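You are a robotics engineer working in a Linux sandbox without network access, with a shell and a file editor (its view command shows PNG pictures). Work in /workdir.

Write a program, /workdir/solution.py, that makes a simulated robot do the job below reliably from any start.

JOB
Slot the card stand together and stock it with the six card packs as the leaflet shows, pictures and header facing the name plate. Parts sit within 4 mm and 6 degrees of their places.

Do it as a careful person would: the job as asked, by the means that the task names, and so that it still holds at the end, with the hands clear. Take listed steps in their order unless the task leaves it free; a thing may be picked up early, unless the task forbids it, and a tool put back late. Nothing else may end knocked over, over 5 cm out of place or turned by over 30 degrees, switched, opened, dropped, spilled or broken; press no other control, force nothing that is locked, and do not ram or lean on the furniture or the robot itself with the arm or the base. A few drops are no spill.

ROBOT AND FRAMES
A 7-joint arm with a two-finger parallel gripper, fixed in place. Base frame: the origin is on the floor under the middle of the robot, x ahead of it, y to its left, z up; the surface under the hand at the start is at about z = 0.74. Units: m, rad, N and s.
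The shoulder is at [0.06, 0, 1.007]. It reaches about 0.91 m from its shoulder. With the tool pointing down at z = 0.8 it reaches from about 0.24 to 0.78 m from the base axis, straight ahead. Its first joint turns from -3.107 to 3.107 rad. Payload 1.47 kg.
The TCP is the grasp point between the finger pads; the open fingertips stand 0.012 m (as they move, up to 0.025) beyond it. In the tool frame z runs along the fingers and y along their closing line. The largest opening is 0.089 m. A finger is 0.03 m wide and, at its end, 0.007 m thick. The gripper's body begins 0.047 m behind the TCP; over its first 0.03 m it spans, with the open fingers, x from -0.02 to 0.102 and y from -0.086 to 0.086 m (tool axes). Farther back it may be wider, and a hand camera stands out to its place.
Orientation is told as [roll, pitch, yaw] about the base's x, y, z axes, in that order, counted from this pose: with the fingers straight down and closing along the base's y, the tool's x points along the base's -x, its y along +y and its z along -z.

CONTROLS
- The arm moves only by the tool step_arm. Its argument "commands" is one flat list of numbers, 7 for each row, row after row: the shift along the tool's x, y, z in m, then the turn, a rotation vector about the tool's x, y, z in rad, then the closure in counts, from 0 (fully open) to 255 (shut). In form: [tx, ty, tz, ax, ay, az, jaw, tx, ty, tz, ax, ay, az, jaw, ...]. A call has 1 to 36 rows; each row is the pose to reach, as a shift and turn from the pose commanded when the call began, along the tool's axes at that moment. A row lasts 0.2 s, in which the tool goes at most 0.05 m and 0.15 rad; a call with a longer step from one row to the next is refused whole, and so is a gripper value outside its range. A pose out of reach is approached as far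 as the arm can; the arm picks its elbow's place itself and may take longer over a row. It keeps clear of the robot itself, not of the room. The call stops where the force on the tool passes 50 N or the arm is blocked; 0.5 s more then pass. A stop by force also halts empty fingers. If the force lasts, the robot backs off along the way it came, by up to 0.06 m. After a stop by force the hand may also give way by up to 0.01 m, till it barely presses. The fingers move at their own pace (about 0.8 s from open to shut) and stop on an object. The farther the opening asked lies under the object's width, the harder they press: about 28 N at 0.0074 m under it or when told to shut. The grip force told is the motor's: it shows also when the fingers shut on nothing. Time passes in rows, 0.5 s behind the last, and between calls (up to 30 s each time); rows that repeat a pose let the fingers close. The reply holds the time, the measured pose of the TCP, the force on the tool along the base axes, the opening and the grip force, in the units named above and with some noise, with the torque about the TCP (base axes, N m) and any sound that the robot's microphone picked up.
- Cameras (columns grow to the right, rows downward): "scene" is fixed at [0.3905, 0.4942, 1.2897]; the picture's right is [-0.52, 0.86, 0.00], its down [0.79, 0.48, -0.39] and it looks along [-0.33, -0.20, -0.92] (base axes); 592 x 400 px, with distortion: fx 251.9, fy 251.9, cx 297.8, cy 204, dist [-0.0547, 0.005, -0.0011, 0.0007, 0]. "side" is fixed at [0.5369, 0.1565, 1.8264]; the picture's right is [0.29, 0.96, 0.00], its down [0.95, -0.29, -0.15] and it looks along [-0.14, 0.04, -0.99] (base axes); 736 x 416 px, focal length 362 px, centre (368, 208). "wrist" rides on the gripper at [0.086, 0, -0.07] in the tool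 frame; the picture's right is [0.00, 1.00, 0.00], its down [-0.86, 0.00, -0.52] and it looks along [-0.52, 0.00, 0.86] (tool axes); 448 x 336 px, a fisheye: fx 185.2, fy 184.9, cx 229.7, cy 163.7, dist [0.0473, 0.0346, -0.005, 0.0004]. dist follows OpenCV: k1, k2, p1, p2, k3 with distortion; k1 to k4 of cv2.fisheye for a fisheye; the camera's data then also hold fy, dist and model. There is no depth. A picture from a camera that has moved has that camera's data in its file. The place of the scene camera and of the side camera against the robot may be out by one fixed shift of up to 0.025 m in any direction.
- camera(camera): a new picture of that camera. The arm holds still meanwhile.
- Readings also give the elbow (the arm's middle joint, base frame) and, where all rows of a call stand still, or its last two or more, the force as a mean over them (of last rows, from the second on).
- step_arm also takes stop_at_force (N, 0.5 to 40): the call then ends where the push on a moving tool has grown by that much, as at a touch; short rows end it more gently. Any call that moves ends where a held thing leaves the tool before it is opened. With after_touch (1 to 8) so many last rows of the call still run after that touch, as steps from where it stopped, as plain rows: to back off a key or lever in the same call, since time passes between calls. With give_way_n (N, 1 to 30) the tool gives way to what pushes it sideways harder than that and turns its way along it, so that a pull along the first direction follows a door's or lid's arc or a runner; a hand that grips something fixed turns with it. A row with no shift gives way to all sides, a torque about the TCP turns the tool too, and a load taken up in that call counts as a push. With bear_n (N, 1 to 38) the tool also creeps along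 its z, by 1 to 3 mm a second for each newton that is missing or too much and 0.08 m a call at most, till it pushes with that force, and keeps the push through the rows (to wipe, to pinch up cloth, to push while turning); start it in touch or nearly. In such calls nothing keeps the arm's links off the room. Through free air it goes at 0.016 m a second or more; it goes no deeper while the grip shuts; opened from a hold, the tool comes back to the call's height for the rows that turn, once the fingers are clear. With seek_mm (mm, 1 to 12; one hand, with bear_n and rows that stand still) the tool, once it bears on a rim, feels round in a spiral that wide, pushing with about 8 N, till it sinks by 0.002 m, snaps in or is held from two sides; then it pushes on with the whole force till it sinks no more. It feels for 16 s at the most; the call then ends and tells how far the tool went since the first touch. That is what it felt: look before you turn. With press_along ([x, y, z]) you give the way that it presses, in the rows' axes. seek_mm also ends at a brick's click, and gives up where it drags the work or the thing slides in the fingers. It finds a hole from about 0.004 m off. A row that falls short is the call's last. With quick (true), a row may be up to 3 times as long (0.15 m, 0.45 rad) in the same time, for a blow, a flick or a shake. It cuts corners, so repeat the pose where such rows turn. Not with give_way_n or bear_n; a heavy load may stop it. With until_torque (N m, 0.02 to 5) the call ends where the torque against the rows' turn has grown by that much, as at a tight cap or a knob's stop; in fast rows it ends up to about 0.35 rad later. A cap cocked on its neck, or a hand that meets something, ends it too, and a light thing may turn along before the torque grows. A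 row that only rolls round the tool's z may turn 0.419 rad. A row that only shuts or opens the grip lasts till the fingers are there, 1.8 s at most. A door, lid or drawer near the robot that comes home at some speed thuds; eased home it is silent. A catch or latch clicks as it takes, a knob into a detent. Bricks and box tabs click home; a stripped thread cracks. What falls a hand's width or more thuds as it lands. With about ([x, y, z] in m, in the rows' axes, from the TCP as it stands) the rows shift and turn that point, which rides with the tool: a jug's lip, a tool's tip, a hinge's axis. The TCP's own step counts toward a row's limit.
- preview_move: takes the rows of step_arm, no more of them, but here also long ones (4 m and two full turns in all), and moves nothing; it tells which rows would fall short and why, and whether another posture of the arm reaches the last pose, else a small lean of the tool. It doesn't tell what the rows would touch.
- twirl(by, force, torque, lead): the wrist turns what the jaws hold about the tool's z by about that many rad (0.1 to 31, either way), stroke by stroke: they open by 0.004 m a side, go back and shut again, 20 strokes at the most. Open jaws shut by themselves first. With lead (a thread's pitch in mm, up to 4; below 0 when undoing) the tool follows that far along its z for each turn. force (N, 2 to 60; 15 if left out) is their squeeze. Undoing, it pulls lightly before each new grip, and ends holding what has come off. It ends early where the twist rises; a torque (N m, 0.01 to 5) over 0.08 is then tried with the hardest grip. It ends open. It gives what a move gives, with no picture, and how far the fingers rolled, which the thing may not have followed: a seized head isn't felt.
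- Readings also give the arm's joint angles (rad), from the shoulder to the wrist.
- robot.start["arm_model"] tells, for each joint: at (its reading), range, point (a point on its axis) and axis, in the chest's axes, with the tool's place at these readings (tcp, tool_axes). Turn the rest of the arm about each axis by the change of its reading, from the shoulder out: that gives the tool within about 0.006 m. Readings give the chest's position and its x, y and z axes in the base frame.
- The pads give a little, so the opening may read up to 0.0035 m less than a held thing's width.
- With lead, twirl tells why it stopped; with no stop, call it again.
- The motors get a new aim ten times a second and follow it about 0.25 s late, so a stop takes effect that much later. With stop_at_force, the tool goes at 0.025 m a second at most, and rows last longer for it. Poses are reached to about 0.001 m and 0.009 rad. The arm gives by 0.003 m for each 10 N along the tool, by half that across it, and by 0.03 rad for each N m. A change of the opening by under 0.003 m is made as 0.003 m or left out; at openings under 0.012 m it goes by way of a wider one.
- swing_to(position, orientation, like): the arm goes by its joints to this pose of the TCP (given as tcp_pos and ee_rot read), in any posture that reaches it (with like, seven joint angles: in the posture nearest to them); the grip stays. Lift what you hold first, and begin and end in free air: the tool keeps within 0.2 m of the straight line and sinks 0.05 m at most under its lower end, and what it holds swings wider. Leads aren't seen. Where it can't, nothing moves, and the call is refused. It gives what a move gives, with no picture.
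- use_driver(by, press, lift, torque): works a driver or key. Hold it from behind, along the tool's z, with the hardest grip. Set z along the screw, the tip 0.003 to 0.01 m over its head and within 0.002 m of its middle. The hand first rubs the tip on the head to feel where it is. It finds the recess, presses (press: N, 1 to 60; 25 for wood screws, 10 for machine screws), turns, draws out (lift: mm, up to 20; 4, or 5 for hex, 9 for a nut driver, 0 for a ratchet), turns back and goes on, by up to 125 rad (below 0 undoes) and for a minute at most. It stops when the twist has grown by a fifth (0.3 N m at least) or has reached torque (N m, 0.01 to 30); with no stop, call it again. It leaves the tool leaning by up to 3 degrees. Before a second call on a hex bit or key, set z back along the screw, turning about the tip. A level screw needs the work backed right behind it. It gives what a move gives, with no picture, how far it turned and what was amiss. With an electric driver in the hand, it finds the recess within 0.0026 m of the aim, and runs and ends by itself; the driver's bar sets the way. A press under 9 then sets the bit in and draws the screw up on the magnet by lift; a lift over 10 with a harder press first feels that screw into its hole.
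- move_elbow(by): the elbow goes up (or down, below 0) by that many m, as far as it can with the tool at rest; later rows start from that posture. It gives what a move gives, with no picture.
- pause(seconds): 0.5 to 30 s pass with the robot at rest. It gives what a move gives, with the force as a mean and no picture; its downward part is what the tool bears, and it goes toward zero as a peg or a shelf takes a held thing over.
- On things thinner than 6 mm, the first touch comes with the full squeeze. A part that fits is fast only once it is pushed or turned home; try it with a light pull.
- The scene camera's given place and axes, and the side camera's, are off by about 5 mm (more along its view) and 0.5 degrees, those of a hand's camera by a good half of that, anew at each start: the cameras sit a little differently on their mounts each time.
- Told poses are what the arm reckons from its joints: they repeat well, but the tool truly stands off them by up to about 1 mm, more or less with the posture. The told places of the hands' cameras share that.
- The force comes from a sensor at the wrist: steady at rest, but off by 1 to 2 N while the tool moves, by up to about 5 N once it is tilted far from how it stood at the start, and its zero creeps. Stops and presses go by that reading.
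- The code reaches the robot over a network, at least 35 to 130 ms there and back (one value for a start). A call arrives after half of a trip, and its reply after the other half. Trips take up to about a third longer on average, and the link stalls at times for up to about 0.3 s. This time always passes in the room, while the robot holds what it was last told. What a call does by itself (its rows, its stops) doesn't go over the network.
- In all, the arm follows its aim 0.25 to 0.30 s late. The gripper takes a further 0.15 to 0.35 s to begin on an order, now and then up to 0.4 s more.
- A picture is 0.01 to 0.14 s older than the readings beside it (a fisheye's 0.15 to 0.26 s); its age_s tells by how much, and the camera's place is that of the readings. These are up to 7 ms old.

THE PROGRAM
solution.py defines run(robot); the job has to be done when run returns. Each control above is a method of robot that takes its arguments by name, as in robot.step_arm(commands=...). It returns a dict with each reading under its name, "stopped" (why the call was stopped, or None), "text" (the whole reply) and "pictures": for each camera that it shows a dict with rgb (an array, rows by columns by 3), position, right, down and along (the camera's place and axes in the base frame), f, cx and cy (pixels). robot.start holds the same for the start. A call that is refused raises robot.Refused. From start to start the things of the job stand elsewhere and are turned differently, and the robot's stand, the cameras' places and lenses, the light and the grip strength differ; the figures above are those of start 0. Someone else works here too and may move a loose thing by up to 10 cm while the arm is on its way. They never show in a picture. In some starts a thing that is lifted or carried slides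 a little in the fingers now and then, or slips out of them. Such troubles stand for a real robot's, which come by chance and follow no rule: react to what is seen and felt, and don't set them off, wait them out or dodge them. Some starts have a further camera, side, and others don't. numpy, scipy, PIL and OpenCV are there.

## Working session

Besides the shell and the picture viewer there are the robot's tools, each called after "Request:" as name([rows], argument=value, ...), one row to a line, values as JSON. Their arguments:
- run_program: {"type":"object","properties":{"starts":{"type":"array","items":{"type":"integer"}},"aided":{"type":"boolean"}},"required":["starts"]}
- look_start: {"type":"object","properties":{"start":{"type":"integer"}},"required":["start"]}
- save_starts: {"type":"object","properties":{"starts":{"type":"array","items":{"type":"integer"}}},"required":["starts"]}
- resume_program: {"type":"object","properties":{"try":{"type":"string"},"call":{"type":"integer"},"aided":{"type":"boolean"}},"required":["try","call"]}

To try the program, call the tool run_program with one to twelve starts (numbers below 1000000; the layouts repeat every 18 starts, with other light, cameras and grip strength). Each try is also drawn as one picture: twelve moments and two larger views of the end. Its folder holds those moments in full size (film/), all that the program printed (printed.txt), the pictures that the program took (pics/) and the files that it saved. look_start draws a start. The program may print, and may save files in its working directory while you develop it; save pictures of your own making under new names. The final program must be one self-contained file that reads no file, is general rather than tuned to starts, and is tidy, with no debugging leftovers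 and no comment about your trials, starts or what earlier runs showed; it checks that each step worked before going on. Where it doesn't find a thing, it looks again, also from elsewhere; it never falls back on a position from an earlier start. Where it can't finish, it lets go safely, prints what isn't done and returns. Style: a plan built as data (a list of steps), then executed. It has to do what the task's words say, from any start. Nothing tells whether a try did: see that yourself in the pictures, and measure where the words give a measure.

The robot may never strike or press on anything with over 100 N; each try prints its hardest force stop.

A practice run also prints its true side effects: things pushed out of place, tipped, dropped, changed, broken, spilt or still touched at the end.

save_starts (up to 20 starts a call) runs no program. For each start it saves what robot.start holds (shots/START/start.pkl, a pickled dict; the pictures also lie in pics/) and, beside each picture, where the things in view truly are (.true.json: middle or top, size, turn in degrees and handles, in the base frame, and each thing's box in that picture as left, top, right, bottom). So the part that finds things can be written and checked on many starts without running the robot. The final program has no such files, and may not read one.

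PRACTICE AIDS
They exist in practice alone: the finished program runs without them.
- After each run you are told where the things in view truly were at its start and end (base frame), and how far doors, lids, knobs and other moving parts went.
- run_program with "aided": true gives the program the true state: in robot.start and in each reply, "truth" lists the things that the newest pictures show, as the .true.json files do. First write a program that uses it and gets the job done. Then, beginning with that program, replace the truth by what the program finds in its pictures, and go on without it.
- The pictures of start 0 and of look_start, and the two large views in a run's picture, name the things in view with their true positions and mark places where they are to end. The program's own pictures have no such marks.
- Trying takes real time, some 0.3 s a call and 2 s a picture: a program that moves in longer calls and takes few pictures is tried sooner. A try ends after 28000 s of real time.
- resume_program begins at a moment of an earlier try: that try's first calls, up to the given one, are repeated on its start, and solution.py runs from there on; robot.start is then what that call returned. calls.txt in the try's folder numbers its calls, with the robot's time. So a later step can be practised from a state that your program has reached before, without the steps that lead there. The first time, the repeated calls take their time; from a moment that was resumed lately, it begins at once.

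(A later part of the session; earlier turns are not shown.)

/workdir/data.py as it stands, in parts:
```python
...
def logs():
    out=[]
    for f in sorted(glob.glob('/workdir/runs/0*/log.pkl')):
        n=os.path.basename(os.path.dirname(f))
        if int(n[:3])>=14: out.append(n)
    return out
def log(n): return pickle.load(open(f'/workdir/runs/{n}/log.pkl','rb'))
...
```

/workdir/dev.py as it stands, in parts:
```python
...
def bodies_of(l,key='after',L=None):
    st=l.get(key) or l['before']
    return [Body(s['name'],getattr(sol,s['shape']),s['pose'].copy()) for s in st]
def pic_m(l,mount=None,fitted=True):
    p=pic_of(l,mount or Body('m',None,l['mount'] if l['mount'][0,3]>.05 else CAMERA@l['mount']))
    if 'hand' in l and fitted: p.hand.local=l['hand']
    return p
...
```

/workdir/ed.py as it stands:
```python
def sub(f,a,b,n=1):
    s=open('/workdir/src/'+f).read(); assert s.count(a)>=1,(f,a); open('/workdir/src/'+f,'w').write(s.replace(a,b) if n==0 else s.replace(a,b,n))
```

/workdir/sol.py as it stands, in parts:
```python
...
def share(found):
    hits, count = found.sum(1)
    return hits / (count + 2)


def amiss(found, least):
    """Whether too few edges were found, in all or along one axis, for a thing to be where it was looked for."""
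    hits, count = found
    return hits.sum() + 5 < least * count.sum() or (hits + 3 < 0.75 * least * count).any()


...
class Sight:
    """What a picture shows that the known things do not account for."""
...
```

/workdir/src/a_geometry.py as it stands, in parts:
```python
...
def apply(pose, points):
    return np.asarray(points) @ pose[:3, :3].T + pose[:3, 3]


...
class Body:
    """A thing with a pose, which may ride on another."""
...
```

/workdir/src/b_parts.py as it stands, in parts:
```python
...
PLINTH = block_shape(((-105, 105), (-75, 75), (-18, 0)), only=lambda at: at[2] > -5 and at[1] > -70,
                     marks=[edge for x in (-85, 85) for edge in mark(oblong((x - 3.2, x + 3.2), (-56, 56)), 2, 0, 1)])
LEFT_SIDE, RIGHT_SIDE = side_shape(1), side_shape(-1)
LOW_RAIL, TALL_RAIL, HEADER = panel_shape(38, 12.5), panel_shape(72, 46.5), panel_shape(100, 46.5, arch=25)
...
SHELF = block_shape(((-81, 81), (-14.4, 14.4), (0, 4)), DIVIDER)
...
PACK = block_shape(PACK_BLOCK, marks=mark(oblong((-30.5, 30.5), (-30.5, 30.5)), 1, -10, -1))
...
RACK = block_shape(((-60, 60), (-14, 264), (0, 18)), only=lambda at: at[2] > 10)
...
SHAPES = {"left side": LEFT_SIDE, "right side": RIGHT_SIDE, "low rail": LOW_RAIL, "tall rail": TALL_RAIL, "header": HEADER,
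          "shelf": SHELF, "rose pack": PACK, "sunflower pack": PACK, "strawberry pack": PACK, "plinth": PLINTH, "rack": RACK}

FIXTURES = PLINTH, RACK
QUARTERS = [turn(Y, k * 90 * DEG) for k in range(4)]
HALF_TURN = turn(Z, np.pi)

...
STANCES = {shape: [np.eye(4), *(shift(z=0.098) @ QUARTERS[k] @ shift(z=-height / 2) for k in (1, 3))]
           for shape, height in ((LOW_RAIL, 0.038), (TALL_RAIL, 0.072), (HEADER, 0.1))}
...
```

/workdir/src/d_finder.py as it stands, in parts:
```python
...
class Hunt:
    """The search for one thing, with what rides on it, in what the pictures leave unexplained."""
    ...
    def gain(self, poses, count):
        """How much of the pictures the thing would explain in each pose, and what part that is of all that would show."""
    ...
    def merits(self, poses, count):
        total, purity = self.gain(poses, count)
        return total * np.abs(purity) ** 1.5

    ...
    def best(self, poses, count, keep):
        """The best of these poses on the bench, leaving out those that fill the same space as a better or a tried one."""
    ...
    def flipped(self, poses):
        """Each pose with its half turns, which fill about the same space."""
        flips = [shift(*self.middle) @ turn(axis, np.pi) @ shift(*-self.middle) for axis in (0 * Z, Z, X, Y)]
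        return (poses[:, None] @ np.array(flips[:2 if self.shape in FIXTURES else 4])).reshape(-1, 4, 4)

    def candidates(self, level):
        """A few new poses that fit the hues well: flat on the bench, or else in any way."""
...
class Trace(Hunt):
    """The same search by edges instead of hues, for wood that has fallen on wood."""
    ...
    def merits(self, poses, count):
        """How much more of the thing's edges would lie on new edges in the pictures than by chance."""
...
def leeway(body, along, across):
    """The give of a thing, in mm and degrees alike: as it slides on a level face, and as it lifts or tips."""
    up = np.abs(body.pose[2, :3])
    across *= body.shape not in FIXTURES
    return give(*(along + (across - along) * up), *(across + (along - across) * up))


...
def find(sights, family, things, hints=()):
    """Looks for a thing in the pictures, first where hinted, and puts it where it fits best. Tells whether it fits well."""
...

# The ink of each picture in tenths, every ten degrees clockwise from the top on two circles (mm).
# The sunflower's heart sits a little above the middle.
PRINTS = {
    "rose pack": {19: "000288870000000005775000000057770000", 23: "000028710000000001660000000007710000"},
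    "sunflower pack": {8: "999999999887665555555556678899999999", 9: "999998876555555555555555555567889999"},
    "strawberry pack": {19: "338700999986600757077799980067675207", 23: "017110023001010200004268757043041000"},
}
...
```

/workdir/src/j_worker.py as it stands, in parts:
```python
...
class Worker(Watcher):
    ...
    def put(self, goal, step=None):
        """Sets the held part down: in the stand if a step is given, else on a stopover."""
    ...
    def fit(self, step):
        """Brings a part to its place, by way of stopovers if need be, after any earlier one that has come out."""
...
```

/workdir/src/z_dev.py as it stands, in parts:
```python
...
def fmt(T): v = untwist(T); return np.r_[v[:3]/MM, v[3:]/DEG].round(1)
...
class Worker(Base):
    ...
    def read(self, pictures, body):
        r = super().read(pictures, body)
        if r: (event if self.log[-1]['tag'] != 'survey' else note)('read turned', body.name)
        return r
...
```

```bash
cd /workdir && cat src/j_worker.py src/z_dev.py; cat build.sh ed.py
```

```text
# ---------------------------------------------------------------- handling the parts

RELEASED = give(1.2, 1.2, 2, 1, 1, 0.8)
NUDGES = ((0, 0), (0, 0), (0.9, 0), (-0.9, 0), (0, 1), (0, -1), (0.9, 1), (-0.9, -1), (0.9, -1), (-0.9, 1))
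TOLERANCE = 3.2 * MM, 5 * DEG


class Worker(Watcher):
    """Carries out the steps of the plan."""

    def __init__(self, robot):
        super().__init__(robot)
        self.grip = self.origin = self.focus = None
        self.redone = []

    # ------------------------------------------------------------ what to do next

    def to_come(self, steps):
        """The parts that these steps will add to the stand."""
        return [Body(step.part, SHAPES[step.part], self.place(step)) for step in steps if step not in self.placed]

    def goals(self, step, room):
        stand, shape = self.plinth.pose, SHAPES[step.part]
        way = [stand[:3, :3] @ offset * MM for offset in step.way]
        aim = self.place(step) @ shift(*np.multiply(step.aim, MM))
        back = stand[:3, 1] * (4 if shape in RESTS else 1)
        return [Spot(room, shape, aim @ flip, way, back=back) for flip in (np.eye(4), HALF_TURN)[:1 + step.reversible]]

    def start(self, body, *without):
        return Spot(self.room(body, *without), body.shape, body.pose, taking=True)

    def stops(self, room, shape):
        return mat_stops(room, shape, self.bench.pose) if shape in RESTS else rack_stops(room, shape, self.rack)

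    def in_the_way(self, steps):
        """The loose parts that lie where these steps are to put theirs."""
        parts = self.to_come(steps)
        return [body for body in self.loose() if parts and Room(parts).gap(body.pose, body.shape.boxes) < 0.005]

    def aside(self, body):
        """The move by which a part is best set aside for later, or None."""
        step = next(step for step in FITTINGS if step.part == body.name and step not in self.placed)
        start = self.start(body)
        later = Room(start.room.bodies + self.to_come(FITTINGS[:FITTINGS.index(step)]))
        grip, goal = plan_grip(start, self.goals(step, later), lambda: self.stops(later, body.shape), direct=False)
        if goal is None and not self.placed and body.shape in RESTS:
            tops = [self.plinth.pose @ turn(Z, yaw * DEG) @ RESTS[body.shape][0] for yaw in range(0, 360, 15)]
            grip, goal = best_grip(start, [Spot(start.room, body.shape, top) for top in tops])[1:]
        return goal and (body, grip, goal, None)

    def moves(self, step):
        """The moves that would bring a step nearer, best first: a part, a grip, where to put it, and the step if that does it."""
        yield from (self.aside(body) for body in self.in_the_way([step]) if body.name != step.part)
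        options = []
        for body in self.things:
            if body.name == step.part and body not in self.placed.values():
                start = self.start(body)
                goals, distance = self.goals(step, start.room), np.linalg.norm(body.pose[:3, 3] - SHOULDER)
                urgent = body in self.in_the_way(FITTINGS) or body.parent is None and settled(body) is None
                options.append((min(best_grip(start, goals)[0], 20) + distance - 30 * urgent, body, start, goals))
        options.sort(key=lambda option: option[0])
        for _, body, start, goals in options:
            face_down = body.shape is PACK and body.pose[2, 1] > 0.7
            grip, goal = plan_grip(start, goals, lambda: self.stops(start.room, body.shape), direct=not face_down)
            yield goal and (body, grip, goal, step if goal in goals else None)
        for (_, body, _, _), other in itertools.product(options, self.loose()):
            if other is not body and apart(body.pose, other.pose)[0] < 0.2:
                freed = self.start(body, other)
                if plan_grip(freed, self.goals(step, freed.room), lambda: self.stops(freed.room, body.shape))[1]:
                    yield self.aside(other)

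    # ------------------------------------------------------------ one move

    def confirm(self, body):
        """Measures a part that is about to be taken, and checks the others in view. Gives the picture."""
        for _ in range(3):
            before = body.pose
            picture, found = self.measure({body: looseness(body)})
            for other in [body, *self.loose()]:
                if amiss(found[other], 0.6 if other is body else 0.45):
                    self.focus = other.pose[:3, 3]
                    self.lose(other)
                    raise Trouble(f"the {other.name} is not where it was")
            if apart(before, body.pose)[0] < 0.003:
                break
        return picture

    def take(self, body, grip):
        """Picks a part up. Leaves it, and gives False, if it turns out to stand another way round."""
        arm, (pose, width, _) = self.arm, (column[grip] for column in GRIPS[body.shape])
        self.focus = body.pose[:3, 3]
        self.spread(opening(width))
        self.go(body.pose @ pose @ shift(z=-0.045))
        picture = self.confirm(body)
        if self.read([picture], body):
            return False
        arm.move(body.pose @ pose @ shift(z=-0.03))
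        touched = arm.feel(body.pose @ pose, 6)
        miss = untwist(inverse(body.pose @ pose) @ arm.tool)
        self.held, self.grip, self.origin = body, grip, body.pose
        body.local, body.parent = inverse(pose @ twist(miss * (1, 0, 1, 0, 1, 0))), picture.hand
        if touched:
            raise Trouble(f"the fingers met something on their way to the {body.name}")
        arm.open_to(max(0.0, width - (0.006 if body.shape is PACK else 0.008)))
        if not max(0.0015, width - 0.0052) < arm.width < width + 0.002 or amiss(self.measure({body: self.slack(0, 0.4)})[1][body], 0.5):
            raise Trouble(f"the fingers missed the {body.name}")
        arm.holding = arm.width
        arm.move(shift(z=0.018) @ arm.aim, 0.04)
        return True

    def slack(self, slide, swing):
        """How far the held part may be off in the fingers, when it may have slid down by so many mm and swung by so many degrees."""
        axes = self.held.local[:3, :3]
        closing, down = np.abs(axes[1]), np.abs((self.arm.tool[2, :3] * (1, 0, 1)) @ axes)
        return give(*(0.8 - 0.3 * closing + slide * down + (swing - 0.4) * (1 - closing)), *(0.4 + (swing - 0.4) * closing))

    def measure_load(self):
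        """Measures the held part against the stand. It is taken to have swung only if that fits the picture clearly better."""
        body = self.held
        picture, found = self.measure({self.plinth: STANDING, body: self.slack(2, 0.4)})
        steady, seat = share(found[body]), body.local
        swung = share(fit([picture], [body], self.things, {body: self.slack(4, 4)})[body])
        if swung < max(steady + 0.15, 0.7):
            body.local = seat
            if amiss(found[body], 0.4):
                raise Trouble(f"the {body.name} has shifted in the fingers")

    def put(self, goal, step=None):
        """Sets the held part down: in the stand if a step is given, else on a stopover."""
        arm, body, anchor = self.arm, self.held, self.plinth if step else self.bench
        seat, width = inverse(anchor.pose) @ goal.pose, GRIPS[body.shape][1][self.grip]

        def tool_at(offset):
            return shift(*offset) @ anchor.pose @ seat @ inverse(body.local)

        def goes_down(nudge):
            for k, offset in enumerate(goal.way):
                if k and arm.feel(tool_at(offset + nudge), 5):
                    return False
                if k < 2:
                    self.measure_load()
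                    arm.move(tool_at(offset + nudge), 0.03)
            room, ends = self.room(body), [tool_at(nudge - sink * Z) for sink in np.arange(6, -8, -1) * MM]
            arm.feel(next((end for end in ends if room.gap(end, hand_boxes(width), 0.004) > 0), ends[-1]), 5, 0.02)
            return arm.tool[2, 3] - tool_at(nudge)[2, 3] < min(0.011, goal.way[0][2] / 3.5)

        self.go(tool_at(goal.way[0]), 0.1)
        self.focus = goal.pose[:3, 3]
        for nudge in NUDGES:
            if goes_down(anchor.pose[:3, :2] @ nudge * MM):
                break
            arm.move(shift(z=tool_at(goal.way[0])[2, 3] - arm.aim[2, 3]) @ arm.aim, 0.04)
        else:
            raise Trouble(f"the {body.name} does not go in")
        arm.open_to(opening(width, True))
        self.held = None
        body.put(anchor.pose @ seat, self.plinth if step else None)
        if step:
            self.placed[step] = body
        arm.move(arm.aim @ shift(z=-0.045), 0.05)
        picture, found = self.measure({self.plinth: STANDING, body: RELEASED if step else looseness(body)})
        if amiss(found[body], 0.5 if step else 0.65) or step and not self.in_place(step, body, *TOLERANCE):
            self.review(self.take_stock(self.focus), [step])
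        elif self.read([picture], body):
            self.review([], [step])

    def shift_part(self, body, grip, goal, step):
        if self.take(body, grip):
            self.put(goal, step)

    def review(self, pictures, steps):
        """Takes those of these steps as not done whose part sits badly and can be taken out again."""
        for step, body in [(step, self.placed[step]) for step in steps if step in self.placed]:
            self.read(pictures, body)
            if not self.in_place(step, body, *TOLERANCE) and body in self.movable() and self.redone.count(step) < 2:
                start = self.start(body)
                if best_grip(start, [start])[2]:
                    self.redone.append(step)
                    body.put(self.placed.pop(step).pose)

    # ------------------------------------------------------------ the steps

    def gather(self):
        """Fetches the loose parts that will be hard to get at once the stand is up."""
        def effort(body, bodies):
            spot = Spot(Room(bodies), body.shape, body.pose, taking=True)
            return best_grip(spot, [spot])[0] / 2

        for _ in range(8):
            fixed = [body for body in self.things if body not in self.loose()]
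            screened = [body for body in self.loose()
                        if effort(body, fixed + self.to_come(FITTINGS)) > max(effort(body, fixed) + 1.5, 5)]
            move = next(filter(None, map(self.aside, self.in_the_way(FITTINGS) + screened)), None)
            if move is None:
                return
            self.shift_part(*move)

    def fit(self, step):
        """Brings a part to its place, by way of stopovers if need be, after any earlier one that has come out."""
        for _ in range(12):
            due = next((due for due in FITTINGS[:FITTINGS.index(step) + 1] if due not in self.placed), None)
            if due is None:
                return
            move = next(filter(None, self.moves(due)), None)
            if move is None:
                raise Trouble(f"no {due.part} can be taken")
            self.shift_part(*move)
        raise Trouble(f"the {step.part} does not get to its place")

    def inspect(self):
        """Looks the finished stand over, and mends what can be mended."""
        self.review(self.take_stock(apply(self.plinth.pose, 0.07 * Z)), FITTINGS)
        self.fit(FITTINGS[-1])

    # ------------------------------------------------------------ when something goes wrong

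    def free_hand(self):
        """Puts what is held back or on a stopover, failing that straight down, and lifts the hand clear."""
        arm = self.arm
        with contextlib.suppress(Trouble):
            if arm.holding:
                arm.feel(shift(z=0.03) @ arm.aim, 10)
                room, shape = self.room(self.held), self.held.shape
                spots = [Spot(room, shape, self.origin), *(put for put, _ in self.stops(room, shape))]
                self.put(min(spots, key=lambda spot: spot.cost(self.grip) + (spot is not spots[0])))
        with contextlib.suppress(Trouble):
            if arm.holding:
                arm.feel(shift(z=TABLE - arm.aim[2, 3]) @ arm.aim, 5)
        if self.held:
            body, self.held = self.held, None
            body.put(arm.tool @ body.local)
            self.focus = np.r_[body.pose[:2, 3], MAT + 0.03]
            body.put(self.origin)
            self.lose(body)
        if self.grip is not None or arm.jaw:
            arm.open_to(arm.width + 0.012)
        arm.feel(shift(z=0.05) @ arm.aim, 10)

    def attempt(self, step):
        """Carries a step out, taking stock and trying again after each trouble. Gives the last trouble, or None."""
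        action, last = getattr(self, step.action), None
        for _ in range(6):
            try:
                if last:
                    self.free_hand()
                if last and step.action != "survey":
                    self.take_stock(self.plinth.pose[:3, 3] if self.focus is None else self.focus)
                return action(step) if step.part else action()
            except Trouble as trouble:
                last = trouble
        return last

    def withdraw(self):
        with contextlib.suppress(Trouble):
            self.free_hand()
        with contextlib.suppress(Trouble):
            self.arm.follow([self.arm.aim, *arch_over(self.arm.aim, self.arm.aim, 1.05, self.arm.spin)[0]], 0.1)


def run(robot):
    worker = Worker(robot)
    for step in PLAN:
        trouble = worker.attempt(step)
        if trouble:
            print(f"Stopped at: {step.action} {step.part}".strip() + f", because {trouble}.")
            break
    worker.withdraw()
    undone = [step.part for step in FITTINGS
              if step not in worker.placed or not worker.in_place(step, worker.placed[step], 4 * MM, 6 * DEG)]
    print("Not in place: " + ", ".join(undone) if undone else "The stand is built and stocked.")


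import pickle, traceback, builtins, sys, time
DETAIL = []; EVENTS = []
def note(*a): DETAIL.append(' '.join(map(str, a)))
def event(*a): note('**', *a); EVENTS.append(' '.join(map(str, a)))
np.set_printoptions(suppress=True, precision=2, linewidth=200)
def fmt(T): v = untwist(T); return np.r_[v[:3]/MM, v[3:]/DEG].round(1)
f1 = lambda v: ' '.join(f'{x:.1f}' for x in v)
NAMES = {v: k for k, v in list(globals().items()) if isinstance(v, Shape)}
_find = find
def find(sights, family, things, hints=()):
    t = time.process_time(); r = _find(sights, family, things, hints); b = family[0]; C = sorted(b.found, key=lambda c: -c[0])[:3]
    note('  find', b.name, r, len(sights), ' '.join(f'{c[0]:.2f},{c[1]:.2f},p{c[4]:.2f}#{c[2]}' for c in C), f'n{len(b.found)} {time.process_time() - t:.0f}s', fmt(b.pose)); return r
Base = Worker
class Worker(Base):
    def __init__(self, robot):
        super().__init__(robot); self.log = []; globals()['W'] = self
        cam = robot.camera
        def camera(**k):
            r = cam(**k); self.raw = r; self.calls += 1; return r
        robot.camera = camera; self.calls = 0
        st = robot.step_arm; seen = set()
        def step_arm(**k):
            r = st(**k); self.calls += 1; lines = [x for x in r['text'].split('\n') if not any(x.startswith(y) for y in ('t:', 'tcp_pos', 'ee_rot', 'ft_force', 'mean force', 'wrist_t', 'width', 'grip_f', 'joint', 'elbow', 'chest'))]
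            key = ''.join(c for c in ' '.join(lines) if not c.isdigit())
            if key not in seen or 'heard' in key: seen.add(key); note('  >>', r['t'], lines, r['stopped'])
            return r
        robot.step_arm = step_arm
        feel = self.arm.feel
        def feel2(pose, *a):
            r = feel(pose, *a); note('  feel', r, f1(fmt(inverse(pose) @ self.arm.tool)), '|', f1(self.arm.reading['ft_force'])); return r
        self.arm.feel = feel2
    def state(self):
        return [dict(name=b.name, shape=NAMES[b.shape], pose=b.pose, held=b is self.held, placed=b in self.placed.values(), parent=b.parent and b.parent.name) for b in self.things]
    def look(self):
        p = super().look(); self.pic = p; self.told = p.hand.pose; self.locals = {b: b.local for b in self.things}
        f = sys._getframe(1); names = []
        while f: names.append(f.f_code.co_name); f = f.f_back
        tag = next(n for n in names if n in ('survey', 'take_stock', 'measure_load', 'take', 'put'))
        self.log.append(dict(tag=tag, pic=self.raw['pictures']['wrist'], width=p.width, q=self.arm.reading['joint angles'], t=self.arm.reading['t'], truth=self.raw.get('truth'), before=self.state(), mount=self.mount.local, white=self.white)); p.entry = self.log[-1]
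        return p
    def measure(self, free):
        picture, found = super().measure(free); body = list(free)[-1]; l = self.log[-1]
        l.update(after=self.state(), name=body.name, index=self.things.index(body), hand=picture.hand.pose)
        out = f"{share(found[body]):.2f}/{found[body][1].sum():.0f} d[{f1(fmt(inverse(self.locals[body]) @ body.local))}] hand[{f1(fmt(inverse(self.told) @ picture.hand.pose)[:3])}]"
        out += ' ' + ','.join(f'{b.name}:{share(v):.2f}' for b, v in found.items() if b is not body and amiss(v, .6))
        note(len(self.log) - 1, f"t{self.arm.reading['t']:.0f}", l['tag'], body.name, out)
        return picture, found
    def measure_load(self):
        super().measure_load(); d = fmt(inverse(self.locals[self.held]) @ self.held.local); e = inverse(self.pic.hand.pose) @ self.pic.entry['after'][self.pic.entry['index']]['pose']
        if apart(e, self.held.local)[0] > 1e-6: event('swung', self.held.name, f1(d))
    def adjust(self, pictures, mount=False):
        found = super().adjust(pictures, mount)
        for p in pictures: p.entry.update(hand=p.hand.pose, mount=self.mount.local, after=self.state())
        note('adjust', len(pictures), f'#{len(self.log)}', f1(fmt(inverse(CAMERA) @ self.mount.local)), ' '.join(f'{b.name[:4]}:{share(v):.2f}' for b, v in found.items())); return found
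    def lose(self, body): event('lose', body.name); super().lose(body)
    def read(self, pictures, body):
        r = super().read(pictures, body)
        if r: (event if self.log[-1]['tag'] != 'survey' else note)('read turned', body.name)
        return r
    def shift_part(self, body, grip, goal, step):
        T = body.pose @ GRIPS[body.shape][0][grip]
        (note if step else event)('move', body.name, 'final' if step else 'aside', f'w{GRIPS[body.shape][1][grip] * 1000:.0f} lean {lean_of(T) / DEG:.0f}>{lean_of(goal.tools[grip]) / DEG:.0f}')
        super().shift_part(body, grip, goal, step)
    def review(self, pictures, steps):
        n = len(self.redone); super().review(pictures, steps)
        if len(steps) == 1 or len(self.redone) > n: event('review', steps[0] and steps[0].part, 'redo', [s.part for s in self.redone[n:]])
    def free_hand(self):
        e = sys._getframe(1).f_locals.get('last')
        if e: event(f"t{self.arm.reading['t']:.0f} #{len(self.log)} TROUBLE", e, self.held and self.held.name, f'z{self.arm.tool[2, 3]:.3f}'); note('   at', [f.name for f in traceback.extract_tb(e.__traceback__)])
        super().free_hand()
_run = run
def run(robot):
    try: _run(robot)
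    except Exception: print(traceback.format_exc()[-900:])
    finally:
        err = [np.abs(fmt(inverse(W.place(s)) @ b.pose)[:3]).max() for s, b in W.placed.items()]
        for s, b in W.placed.items(): note('final', s.part, fmt(inverse(W.place(s)) @ b.pose))
        print('; '.join(EVENTS)[:1500], '| worst', max(err or [0]))
        pickle.dump(W.log, open('log.pkl', 'wb')); open('detail.txt', 'w').write('\n'.join(DETAIL))
#!/bin/bash
cd /workdir; cat src/[a-y]_*.py > solution.py; for f in "$@"; do cat src/$f >> solution.py; done; python3 -c "import ast;ast.parse(open('solution.py').read())"
def sub(f,a,b,n=1):
    s=open('/workdir/src/'+f).read(); assert s.count(a)>=1,(f,a); open('/workdir/src/'+f,'w').write(s.replace(a,b) if n==0 else s.replace(a,b,n))
```

```bash
cd /workdir && cat dev.py data.py t27.py t31.py t16.py t3.py; ls runs
```

```text
import glob,sys,types,pickle,json
def source(): return ''.join(open(f).read() for f in sorted(glob.glob('/workdir/src/[a-y]_*.py')))
open('/workdir/sol.py','w').write(source())
from sol import *
from lib0 import save,rect,start,truth
np.set_printoptions(suppress=True,precision=3,linewidth=200)
def load(run,name='log.pkl'): return pickle.load(open(glob.glob(f'/workdir/runs/{run}_*')[0]+'/'+name,'rb'))
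def pic_of(l,mount=None): return Picture(l['pic'],mount or Body('m',None,CAMERA),l['width'])
def asdict(p): return dict(rgb=np.sqrt(p.rgb*255).astype(np.uint8),position=p.pose[:3,3],right=p.pose[:3,0],down=p.pose[:3,1],along=p.pose[:3,2],f=p.focal[0],fy=p.focal[1],cx=p.centre[0],cy=p.centre[1],dist=p.dist,model='fisheye' if p.fisheye else 'radial')
def fmt(T): v=untwist(T); return np.r_[v[:3]/MM,v[3:]/DEG].round(2)
def overlay(p,bodies,others=(),s=3,crop=None):
    im=p.rgb/np.percentile(p.rgb,99.5); im=(np.clip(im,0,1)**0.35*255).astype(np.uint8); im=cv2.resize(im,None,fx=s,fy=s,interpolation=cv2.INTER_CUBIC)
    for b in bodies:
        i,px,n=clear_edges(p,b,[*bodies,*others])
        if not len(i): continue
        o,st=nearest_edges(edge_profiles(p,px,n,1.75))
        for q,oo,ss in zip(px,o,st):
            cv2.circle(im,tuple((((q+.5)*s-.5)*16).astype(int)),14,(0,255,0) if abs(oo)<1 and ss>2.5*p.grain else (255,0,0),-1,cv2.LINE_AA,4)
    if crop is not None: im=im[crop[1]*s:crop[3]*s,crop[0]*s:crop[2]*s]
    return im[::-1,::-1]
def grid(ims,nc):
    h=max(i.shape[0] for i in ims); w=max(i.shape[1] for i in ims)
    ims=[np.pad(i,((0,h-i.shape[0]),(0,w-i.shape[1]),(0,0))) for i in ims]
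    while len(ims)%nc: ims.append(ims[0]*0)
    return np.vstack([np.hstack(ims[i:i+nc]) for i in range(0,len(ims),nc)])
def true_pose(t):
    """pose of the shape frame from a truth entry (upright things)"""
    n=t['name']; c=np.array(t['centre']); yaw=t['yaw']*DEG
    if 'plinth' in n: return PLINTH,flat(c[0],c[1],t['foot_top_z'][1],yaw)
    if 'shelf' in n: return SHELF,flat(c[0],c[1],t['foot_top_z'][0],yaw)
    if 'pack' in n: return PACK,flat(*c,yaw)@turn(X,-t['tilt']*DEG)
    if 'low rail' in n: return LOW_RAIL,flat(c[0],c[1],t['foot_top_z'][0],yaw)
    if 'tall rail' in n: return TALL_RAIL,flat(c[0],c[1],t['foot_top_z'][0],yaw)
    if 'header' in n: return HEADER,flat(c[0],c[1],t['foot_top_z'][0],yaw)
    if 'side' in n: return LEFT_SIDE,flat(c[0],c[1],t['foot_top_z'][0],yaw)
import sol
def bodies_of(l,key='after',L=None):
    st=l.get(key) or l['before']
    return [Body(s['name'],getattr(sol,s['shape']),s['pose'].copy()) for s in st]
def pic_m(l,mount=None,fitted=True):
    p=pic_of(l,mount or Body('m',None,l['mount'] if l['mount'][0,3]>.05 else CAMERA@l['mount']))
    if 'hand' in l and fitted: p.hand.local=l['hand']
    return p
def show(run,idx,s=2,nc=2,crop=(20,0,440,290),key='after'):
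    L=load(run); ims=[]
    for i in idx:
        l=L[i]; B=[b for b in bodies_of(l,key) if b.shape is not BENCH]
        im=overlay(pic_m(l),B,s=s,crop=crop).copy(); cv2.putText(im,f"{i} {l['tag']}",(5,25),0,.8,(0,255,255),2); ims.append(im)
    save('s.png',grid(ims,nc))
def shown(run,idx,s=2,nc=2,crop=(20,0,440,290),key='after',marks=True):
    L=pickle.load(open(f'/workdir/runs/{run}/log.pkl','rb')); ims=[]
    for i in idx:
        l=L[i]; B=[b for b in bodies_of(l,key) if b.shape is not BENCH] if marks else []
        im=overlay(pic_m(l),B,s=s,crop=crop).copy(); cv2.putText(im,f"{i} {l['tag']}",(5,25),0,.8,(0,255,255),2); ims.append(im)
    save('s.png',grid(ims,nc))
from dev import *
import os
def logs():
    out=[]
    for f in sorted(glob.glob('/workdir/runs/0*/log.pkl')):
        n=os.path.basename(os.path.dirname(f))
        if int(n[:3])>=14: out.append(n)
    return out
def log(n): return pickle.load(open(f'/workdir/runs/{n}/log.pkl','rb'))
def survey_of(n):
    L=[l for l in log(n)[:13] if l['tag']=='survey' and 'after' in l]; return L
from t16 import *
import t16
t16.OUT=[]
n=sys.argv[1]; w=Fake(survey_of(n)); w.survey()
print(t16.OUT)
for b in w.things:
    if sys.argv[2] in b.name:
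        print(b.name, fmt(b.pose))
        for c in b.found[1:13]: print('   ',round(c[0],2),round(c[1],2),round(c[4],2),fmt(c[3]))
from data import *
import time
n=sys.argv[1]; idx=eval(sys.argv[2]); name=sys.argv[3]
L=log(n); P=[pic_m(L[i]) for i in idx]; B=bodies_of(L[idx[0]],'before'); white=L[-1]['white']
S=[Sight(p,white,B) for p in P]; b=Body(name,SHAPES[name],np.eye(4))
t=time.time(); T=Trace(S,[b],B[0].pose); pts,ways=T.wires(); print(time.time()-t)
C=T.candidates(False); print(time.time()-t)
for c in C:
    b.put(c); m0=T.merits(c[None],2000)[0]
    for size in (4,1.5): f=fit(P,[b],B+[b],{b:leeway(b,size,size)})[b]
    print(round(m0,2),T.merits(b.pose[None],2000).round(2),round(share(f),2),f[1].sum(),np.round(T.gain(b.pose[None],1500),2).ravel(),fmt(b.pose),apply(b.pose,T.middle))
print([(t['centre'],t['tilt']) for t in L[idx[1]]['truth'] if name.split()[-1] in t['name']])
ims=[]
for p,(tel,off,pl) in zip(P,T.maps):
    im=(np.clip(p.rgb/np.percentile(p.rgb,99.5),0,1)**.4*255).astype(np.uint8); im[(off==0).reshape(im.shape[:2])]=(0,255,0)
    im=cv2.resize(im,None,fx=2,fy=2,interpolation=cv2.INTER_NEAREST)
    for q in p.project(pts): cv2.circle(im,tuple((q*2+.5).astype(int).tolist()),0,(255,0,0),-1)
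    ims.append(im[:580,40:880][::-1,::-1])
save('s.png',grid(ims[:4],2))
# replays the survey of a log through the real Watcher
from data import *
import time,sol
_find=sol.find
def find(sights,family,things,hints=()):
    r=_find(sights,family,things,hints); b=family[0]; m=max(b.found); OUT.append(f"{b.name[:4]}{'' if r else '!'}{m[1]:.2f}p{m[4]:.2f}n{len(b.found)}"); return r
sol.find=find
class Fake(Watcher):
    def __init__(s,L):
        s.mount=Body('m',None,CAMERA); s.things,s.missing,s.placed,s.held=[],[],{},None; s.L=L
        s.P=[pic_m(l,s.mount,fitted=False) for l in L]; s.arm=types.SimpleNamespace(open_to=lambda w:0); s.toured=0
    def find_bench(s):
        B=bodies_of(s.L[0]); s.bench=Body('bench',BENCH,B[0].pose@flat(.003,-.003,0,.005)); s.things=[s.bench,Body('leaflet',LEAFLET,s.bench.pose@LEAFLET_PLACE)]; return s.P[0]
    def tour(s,*a): s.toured+=1; return s.P[1:7] if s.toured==1 else []
    def circle(s,t): return s.P[7:10]
if __name__=='__main__':
  for n in sys.argv[1:]:
    OUT=[]; t=time.time(); w=Fake(survey_of(n)); w.survey(); T=truth(int(n.split('start')[1])%18)
    err=[]
    for b in w.things:
        if b.shape in RESTS or b.shape is PLINTH:
            c=[true_pose(x)[1] for x in T if b.name.split()[0] in x['name']]
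            e=min(apart(b.pose,p@f) for p in c for f in (np.eye(4),HALF_TURN)[:1+(b.shape is SHELF)]) if b.shape is not SHELF else min((apart(b.pose,p@f) for p in c for f in (np.eye(4),HALF_TURN)),key=lambda e:e[0]+e[1])
            if e[0]>.0025 or e[1]>.03: err.append(f'{b.name}:{e[0]*1000:.0f}/{e[1]/DEG:.0f}')
    print(n,' '.join(OUT),'missing',len(w.missing),err,f'{time.time()-t:.0f}s')
from dev import *
import time,sys
def world(i):
    T=truth(i)
    lr=[t for t in T if t['name']=='low rail'][0]
    K=flat(*lr['centre'][:2],MAT,lr['yaw']*DEG); B=K@shift(.25,.233)
    W=[Body('bench',BENCH,B),Body('leaflet',LEAFLET,B@LEAFLET_PLACE),Body('rack',RACK,K)]
    W+=[Body(n,SHAPES[n],K@p) for n,p in RACK_SLOTS]
    for t in T:
        if any(k in t['name'] for k in('plinth','shelf','pack')): W.append(Body(t['name'].split()[-1] if 'pack' not in t['name'] else t['name'].split()[0]+' pack',*true_pose(t)))
    return W,B
if __name__=='__main__':
  for i in eval(sys.argv[1]):
    w=Worker.__new__(Worker); w.things,_=world(i); w.bench=w.things[0]; w.plinth=[b for b in w.things if b.name=='plinth'][0]; w.placed={}; out=[]; t0=time.time()
    for b in (x for _ in range(3) for x in w.screened()):
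        g,goal=w.aside(b); out.append(f"ASIDE {b.name} {g and int(lean_of(b.pose@GRIPS[b.shape][0][g])/DEG)} {goal and fmt(inverse(w.bench.pose)@goal.pose).round()}")
        if goal: b.put(goal.pose)
    for n,step in enumerate(PLAN):
      for hop in range(4):
        try: b,g,goal,final=w.choose(step)
        except Trouble: out.append(step.part+' FAIL'); break
        lean=lambda T:int(np.arccos(np.clip(-T[2,2],-1,1))/DEG+.5)
        cam=goal.tools[g][:3,0]@w.plinth.pose[:3,1]
        if n>=6 or not final: out.append(f"{step.part[:3]}{'' if final else '*'}{'B' if final and cam>.3 else ''} {lean(b.pose@GRIPS[b.shape][0][g])}/w{GRIPS[b.shape][1][g]*1000:.0f}")
        b.put(goal.pose@shift(z=-.0035*(b.shape is PACK and final)))
        if final: w.placed[step]=b; break
    print(i,f'{time.time()-t0:.0f}s',' '.join(out),flush=True)
002_start1
003_start3
004_start3
006_start3
007_start3
008_start3
009_start2
010_start5
011_start5
012_start5
013_start5
014_start11
015_start0
015_start2
015_start4
015_start8
016_start0
017_start0
017_start1
017_start10
017_start14
017_start16
017_start7
018_start10
018_start7
019_start10
019_start16
019_start2
019_start7
020_start0
020_start14
020_start17
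020_start4
020_start8
020_start9
```

```bash
cd /workdir && cat > e1.py <<'EOF'
from ed import sub
s=open('src/d_finder.py').read()
a=s.index('def find(sights'); b=s.index('# The ink of each picture')
s=s[:a]+'''def find(sights, family, things, hints=()):
    """Looks for a thing in the pictures, first where hinted, and puts it where it fits best. Tells whether it fits well."""
    body, pictures, bench = family[0], [sight.picture for sight in sights], things[0].pose
    hunt, rivals = Hunt(sights, family, bench), [Hunt(sights, [Body(name, PACK, bench)], bench) for name in PRINTS]
    trace = Trace(sights, family, bench) if body.shape in PLYWOOD else None
    trials = [(0, 0, 0, body.pose, 0)]

    def weigh(poses, tipping):
        for pose in poses:
            body.put(pose)
            for size in (4, 1.5):
                found = sum(fit(pictures, family, things + family, {body: leeway(body, size, tipping * size)}).values())
            (total,), (purity,) = hunt.gain(body.pose[None], 1500)
            own = body.shape is not PACK or all(rival.gain(body.pose[None], 1500)[0] < total + 0.01 for rival in rivals)
            lines = trace.merits(body.pose[None], 2000)[0] if trace else 0
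            signs = total * (own and purity > 0.08) + max(0, lines - 0.2)
            sound = share(found) * (signs > 0.05 and found[0].sum() > 25 and not amiss(found, 0.6))
            trials.append((signs * sound ** 4, sound, len(trials), body.pose, (total, purity, lines, share(found))))

    weigh(hints, 0.5)
    for way, level in ((hunt, True), (hunt, body.shape in FIXTURES), (trace, False)) * 2:
        if way and max(trials)[1] < 0.82:
            poses = way.candidates(level)
            weigh(poses[:2] if body.shape in FIXTURES else poses, 0.7 if level else 1)
    if body.shape in STANCES and max(trials)[1]:
        weigh(hunt.flipped(max(trials)[3][None])[1:], 1)
    poses = np.array([max(trials)[3], max(trials)[3] @ HALF_TURN])
    body.put(poses[hunt.merits(poses, 5000).argmax() if body.shape in (PLINTH, PACK, HEADER) else 0])
    body.found = trials
    return max(trials)[1] > 0.68


'''+s[b:]
open('src/d_finder.py','w').write(s)
sub('b_parts.py','FIXTURES = PLINTH, RACK\n','FIXTURES = PLINTH, RACK\nPLYWOOD = LEFT_SIDE, RIGHT_SIDE, LOW_RAIL, TALL_RAIL, SHELF\n')
sub('z_dev.py',"f'{c[0]:.2f},{c[1]:.2f},p{c[4]:.2f}#{c[2]}'","f'{c[0]:.2f},{c[1]:.2f},{np.round(c[4], 2)}#{c[2]}'")
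EOF
python3 e1.py; sed -i 's/p{m\[4\]:.2f}//' t16.py
cat > t32.py <<'EOF'
# lists take_stock episodes of the logs
from data import *
for n in logs():
    if int(n[:3])<18: continue
    L=log(n); i=0
    while i<len(L):
        if L[i]['tag']=='take_stock':
            j=i
            while j<len(L) and L[j]['tag']=='take_stock': j+=1
            b=[s['name'] for s in L[i]['before']]; allp=[s['name'] for s in L[12]['before']]
            for x in b:
                if x in allp: allp.remove(x)
            print(n,i,j,allp)
            i=j
        i+=1
EOF
python3 t32.py
```

```text
018_start10 19 22 []
018_start10 54 69 []
018_start7 57 60 []
018_start7 63 66 []
018_start7 67 70 []
018_start7 71 74 []
018_start7 75 78 []
019_start10 45 48 []
019_start10 82 85 []
019_start10 105 129 []
019_start16 56 59 []
019_start16 70 73 []
019_start16 101 104 []
019_start2 90 129 []
019_start7 84 87 []
020_start0 37 40 ['header']
020_start0 91 94 []
020_start14 17 26 ['shelf']
020_start14 49 52 []
020_start14 66 69 []
020_start14 83 86 []
020_start14 100 103 []
020_start14 117 120 []
020_start17 13 16 ['shelf']
020_start17 37 40 ['shelf']
020_start17 55 58 ['shelf']
020_start17 64 67 ['rose pack']
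020_start17 83 89 ['rose pack']
020_start4 40 43 []
020_start4 71 74 ['sunflower pack']
020_start4 94 97 []
020_start8 96 99 []
020_start9 37 40 ['header']
020_start9 51 53 ['shelf']
020_start9 73 76 ['rose pack']
020_start9 112 115 []
```

```bash
cd /workdir && cat > t33.py <<'EOF'
# replays find on a take_stock episode: run i j name
from data import *
import time
def episode(n,i,j,name,hint=True):
    L=log(n); P=[pic_m(L[k]) for k in range(i,j)]; B=bodies_of(L[i],'before'); white=L[-1]['white']
    S=[Sight(p,white,B) for p in P]
    prev=[s for l in L[:i] for s in l['before'] if s['name']==name and not s['held'] and not any(np.allclose(s['pose'],b.pose,atol=.004) for b in B)]
    b=Body(name,SHAPES[name],np.eye(4)); t=time.time()
    r=find(S,[b],B,[prev[-1]['pose']] if hint and prev else [])
    print(n,i,j,name,r,f'{time.time()-t:.0f}s',len(b.found),fmt(b.pose), apply(b.pose,b.shape.boxes[0,0]))
    for c in sorted(b.found,key=lambda c:-c[0])[:4]: print('    ',round(c[0],2),round(c[1],2),np.round(c[4],2),c[2],fmt(c[3]).round())
    print('   truth',[(t['centre'],t['tilt']) for k in (i+1,) for t in L[k]['truth'] or [] if name.split()[0] in t['name']])
    return P,B,b
if __name__=='__main__':
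    for e in eval(sys.argv[1]): episode(*e)
EOF
python3 t33.py "[('020_start14',17,20,'shelf'),('020_start17',13,16,'shelf'),('020_start17',37,40,'shelf'),('020_start17',55,58,'shelf'),('020_start9',51,53,'shelf')]"
```

```text
020_start14 17 20 shelf True 3s 20 [526.92 158.23 779.82  71.59 -67.71 -68.17] [0.525 0.158 0.78 ]
     0.34 0.96 [-0.16 -0.27  0.6   0.96] 15 [527. 158. 780.  72. -68. -68.]
     0.34 0.96 [-0.16 -0.28  0.6   0.96] 18 [527. 158. 780.  72. -68. -68.]
     0.27 0.95 [-0.15 -0.27  0.53  0.95] 14 [527. 158. 778. -67. -71.  71.]
     0.03 0.65 [-0.29 -0.62  0.37  0.65] 19 [458. 168. 776. -67. 120. -67.]
   truth [([0.796, 0.08, 0.772], 0), ([0.502, 0.158, 0.778], 90), ([0.658, 0.296, 0.772], 0)]
020_start17 13 16 shelf True 0s 2 [927.1   38.21 746.53   0.26  -0.39 114.89] [0.927 0.038 0.749]
     0.77 0.97 [0.46 0.64 0.63 0.97] 1 [927.  38. 747.   0.  -0. 115.]
     0 0 0 0 [0. 0. 0. 0. 0. 0.]
   truth [([0.801, 0.051, 0.772], 0), ([0.926, 0.04, 0.772], 0), ([0.634, 0.251, 0.772], 0)]
020_start17 37 40 shelf True 0s 2 [633.72 249.82 746.31  -0.01  -0.07 132.59] [0.634 0.25  0.748]
     1.43 0.98 [0.69 0.6  1.05 0.98] 1 [634. 250. 746.  -0.  -0. 133.]
     0 0 0 0 [0. 0. 0. 0. 0. 0.]
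   truth [([0.801, 0.051, 0.772], 0), ([0.51, 0.558, 0.772], 0), ([0.634, 0.251, 0.772], 0)]
020_start17 55 58 shelf True 0s 2 [509.61 557.61 746.1    0.16   0.26  76.8 ] [0.51  0.558 0.748]
     1.19 0.96 [0.7  0.65 0.88 0.96] 1 [510. 558. 746.   0.   0.  77.]
     0 0 0 0 [0. 0. 0. 0. 0. 0.]
   truth [([0.801, 0.051, 0.772], 0), ([0.51, 0.558, 0.772], 0), ([0.634, 0.251, 0.772], 0)]
020_start9 51 53 shelf True 1s 8 [604.   381.24 746.92   0.47  -0.13 -61.2 ] [0.604 0.381 0.749]
     0.88 0.98 [0.49 0.63 0.65 0.98] 2 [604. 381. 747.   0.  -0. -61.]
     0.86 0.98 [0.49 0.63 0.65 0.98] 4 [604. 381. 747.   0.  -0. -61.]
     0.02 0.6 [0.12 0.34 0.13 0.6 ] 6 [593. 376. 760. -81.  48. -47.]
     0 0 0 0 [0. 0. 0. 0. 0. 0.]
   truth [([0.457, 0.279, 0.864], 0), ([0.84, 0.242, 0.772], 0), ([0.604, 0.38, 0.772], 0)]
```

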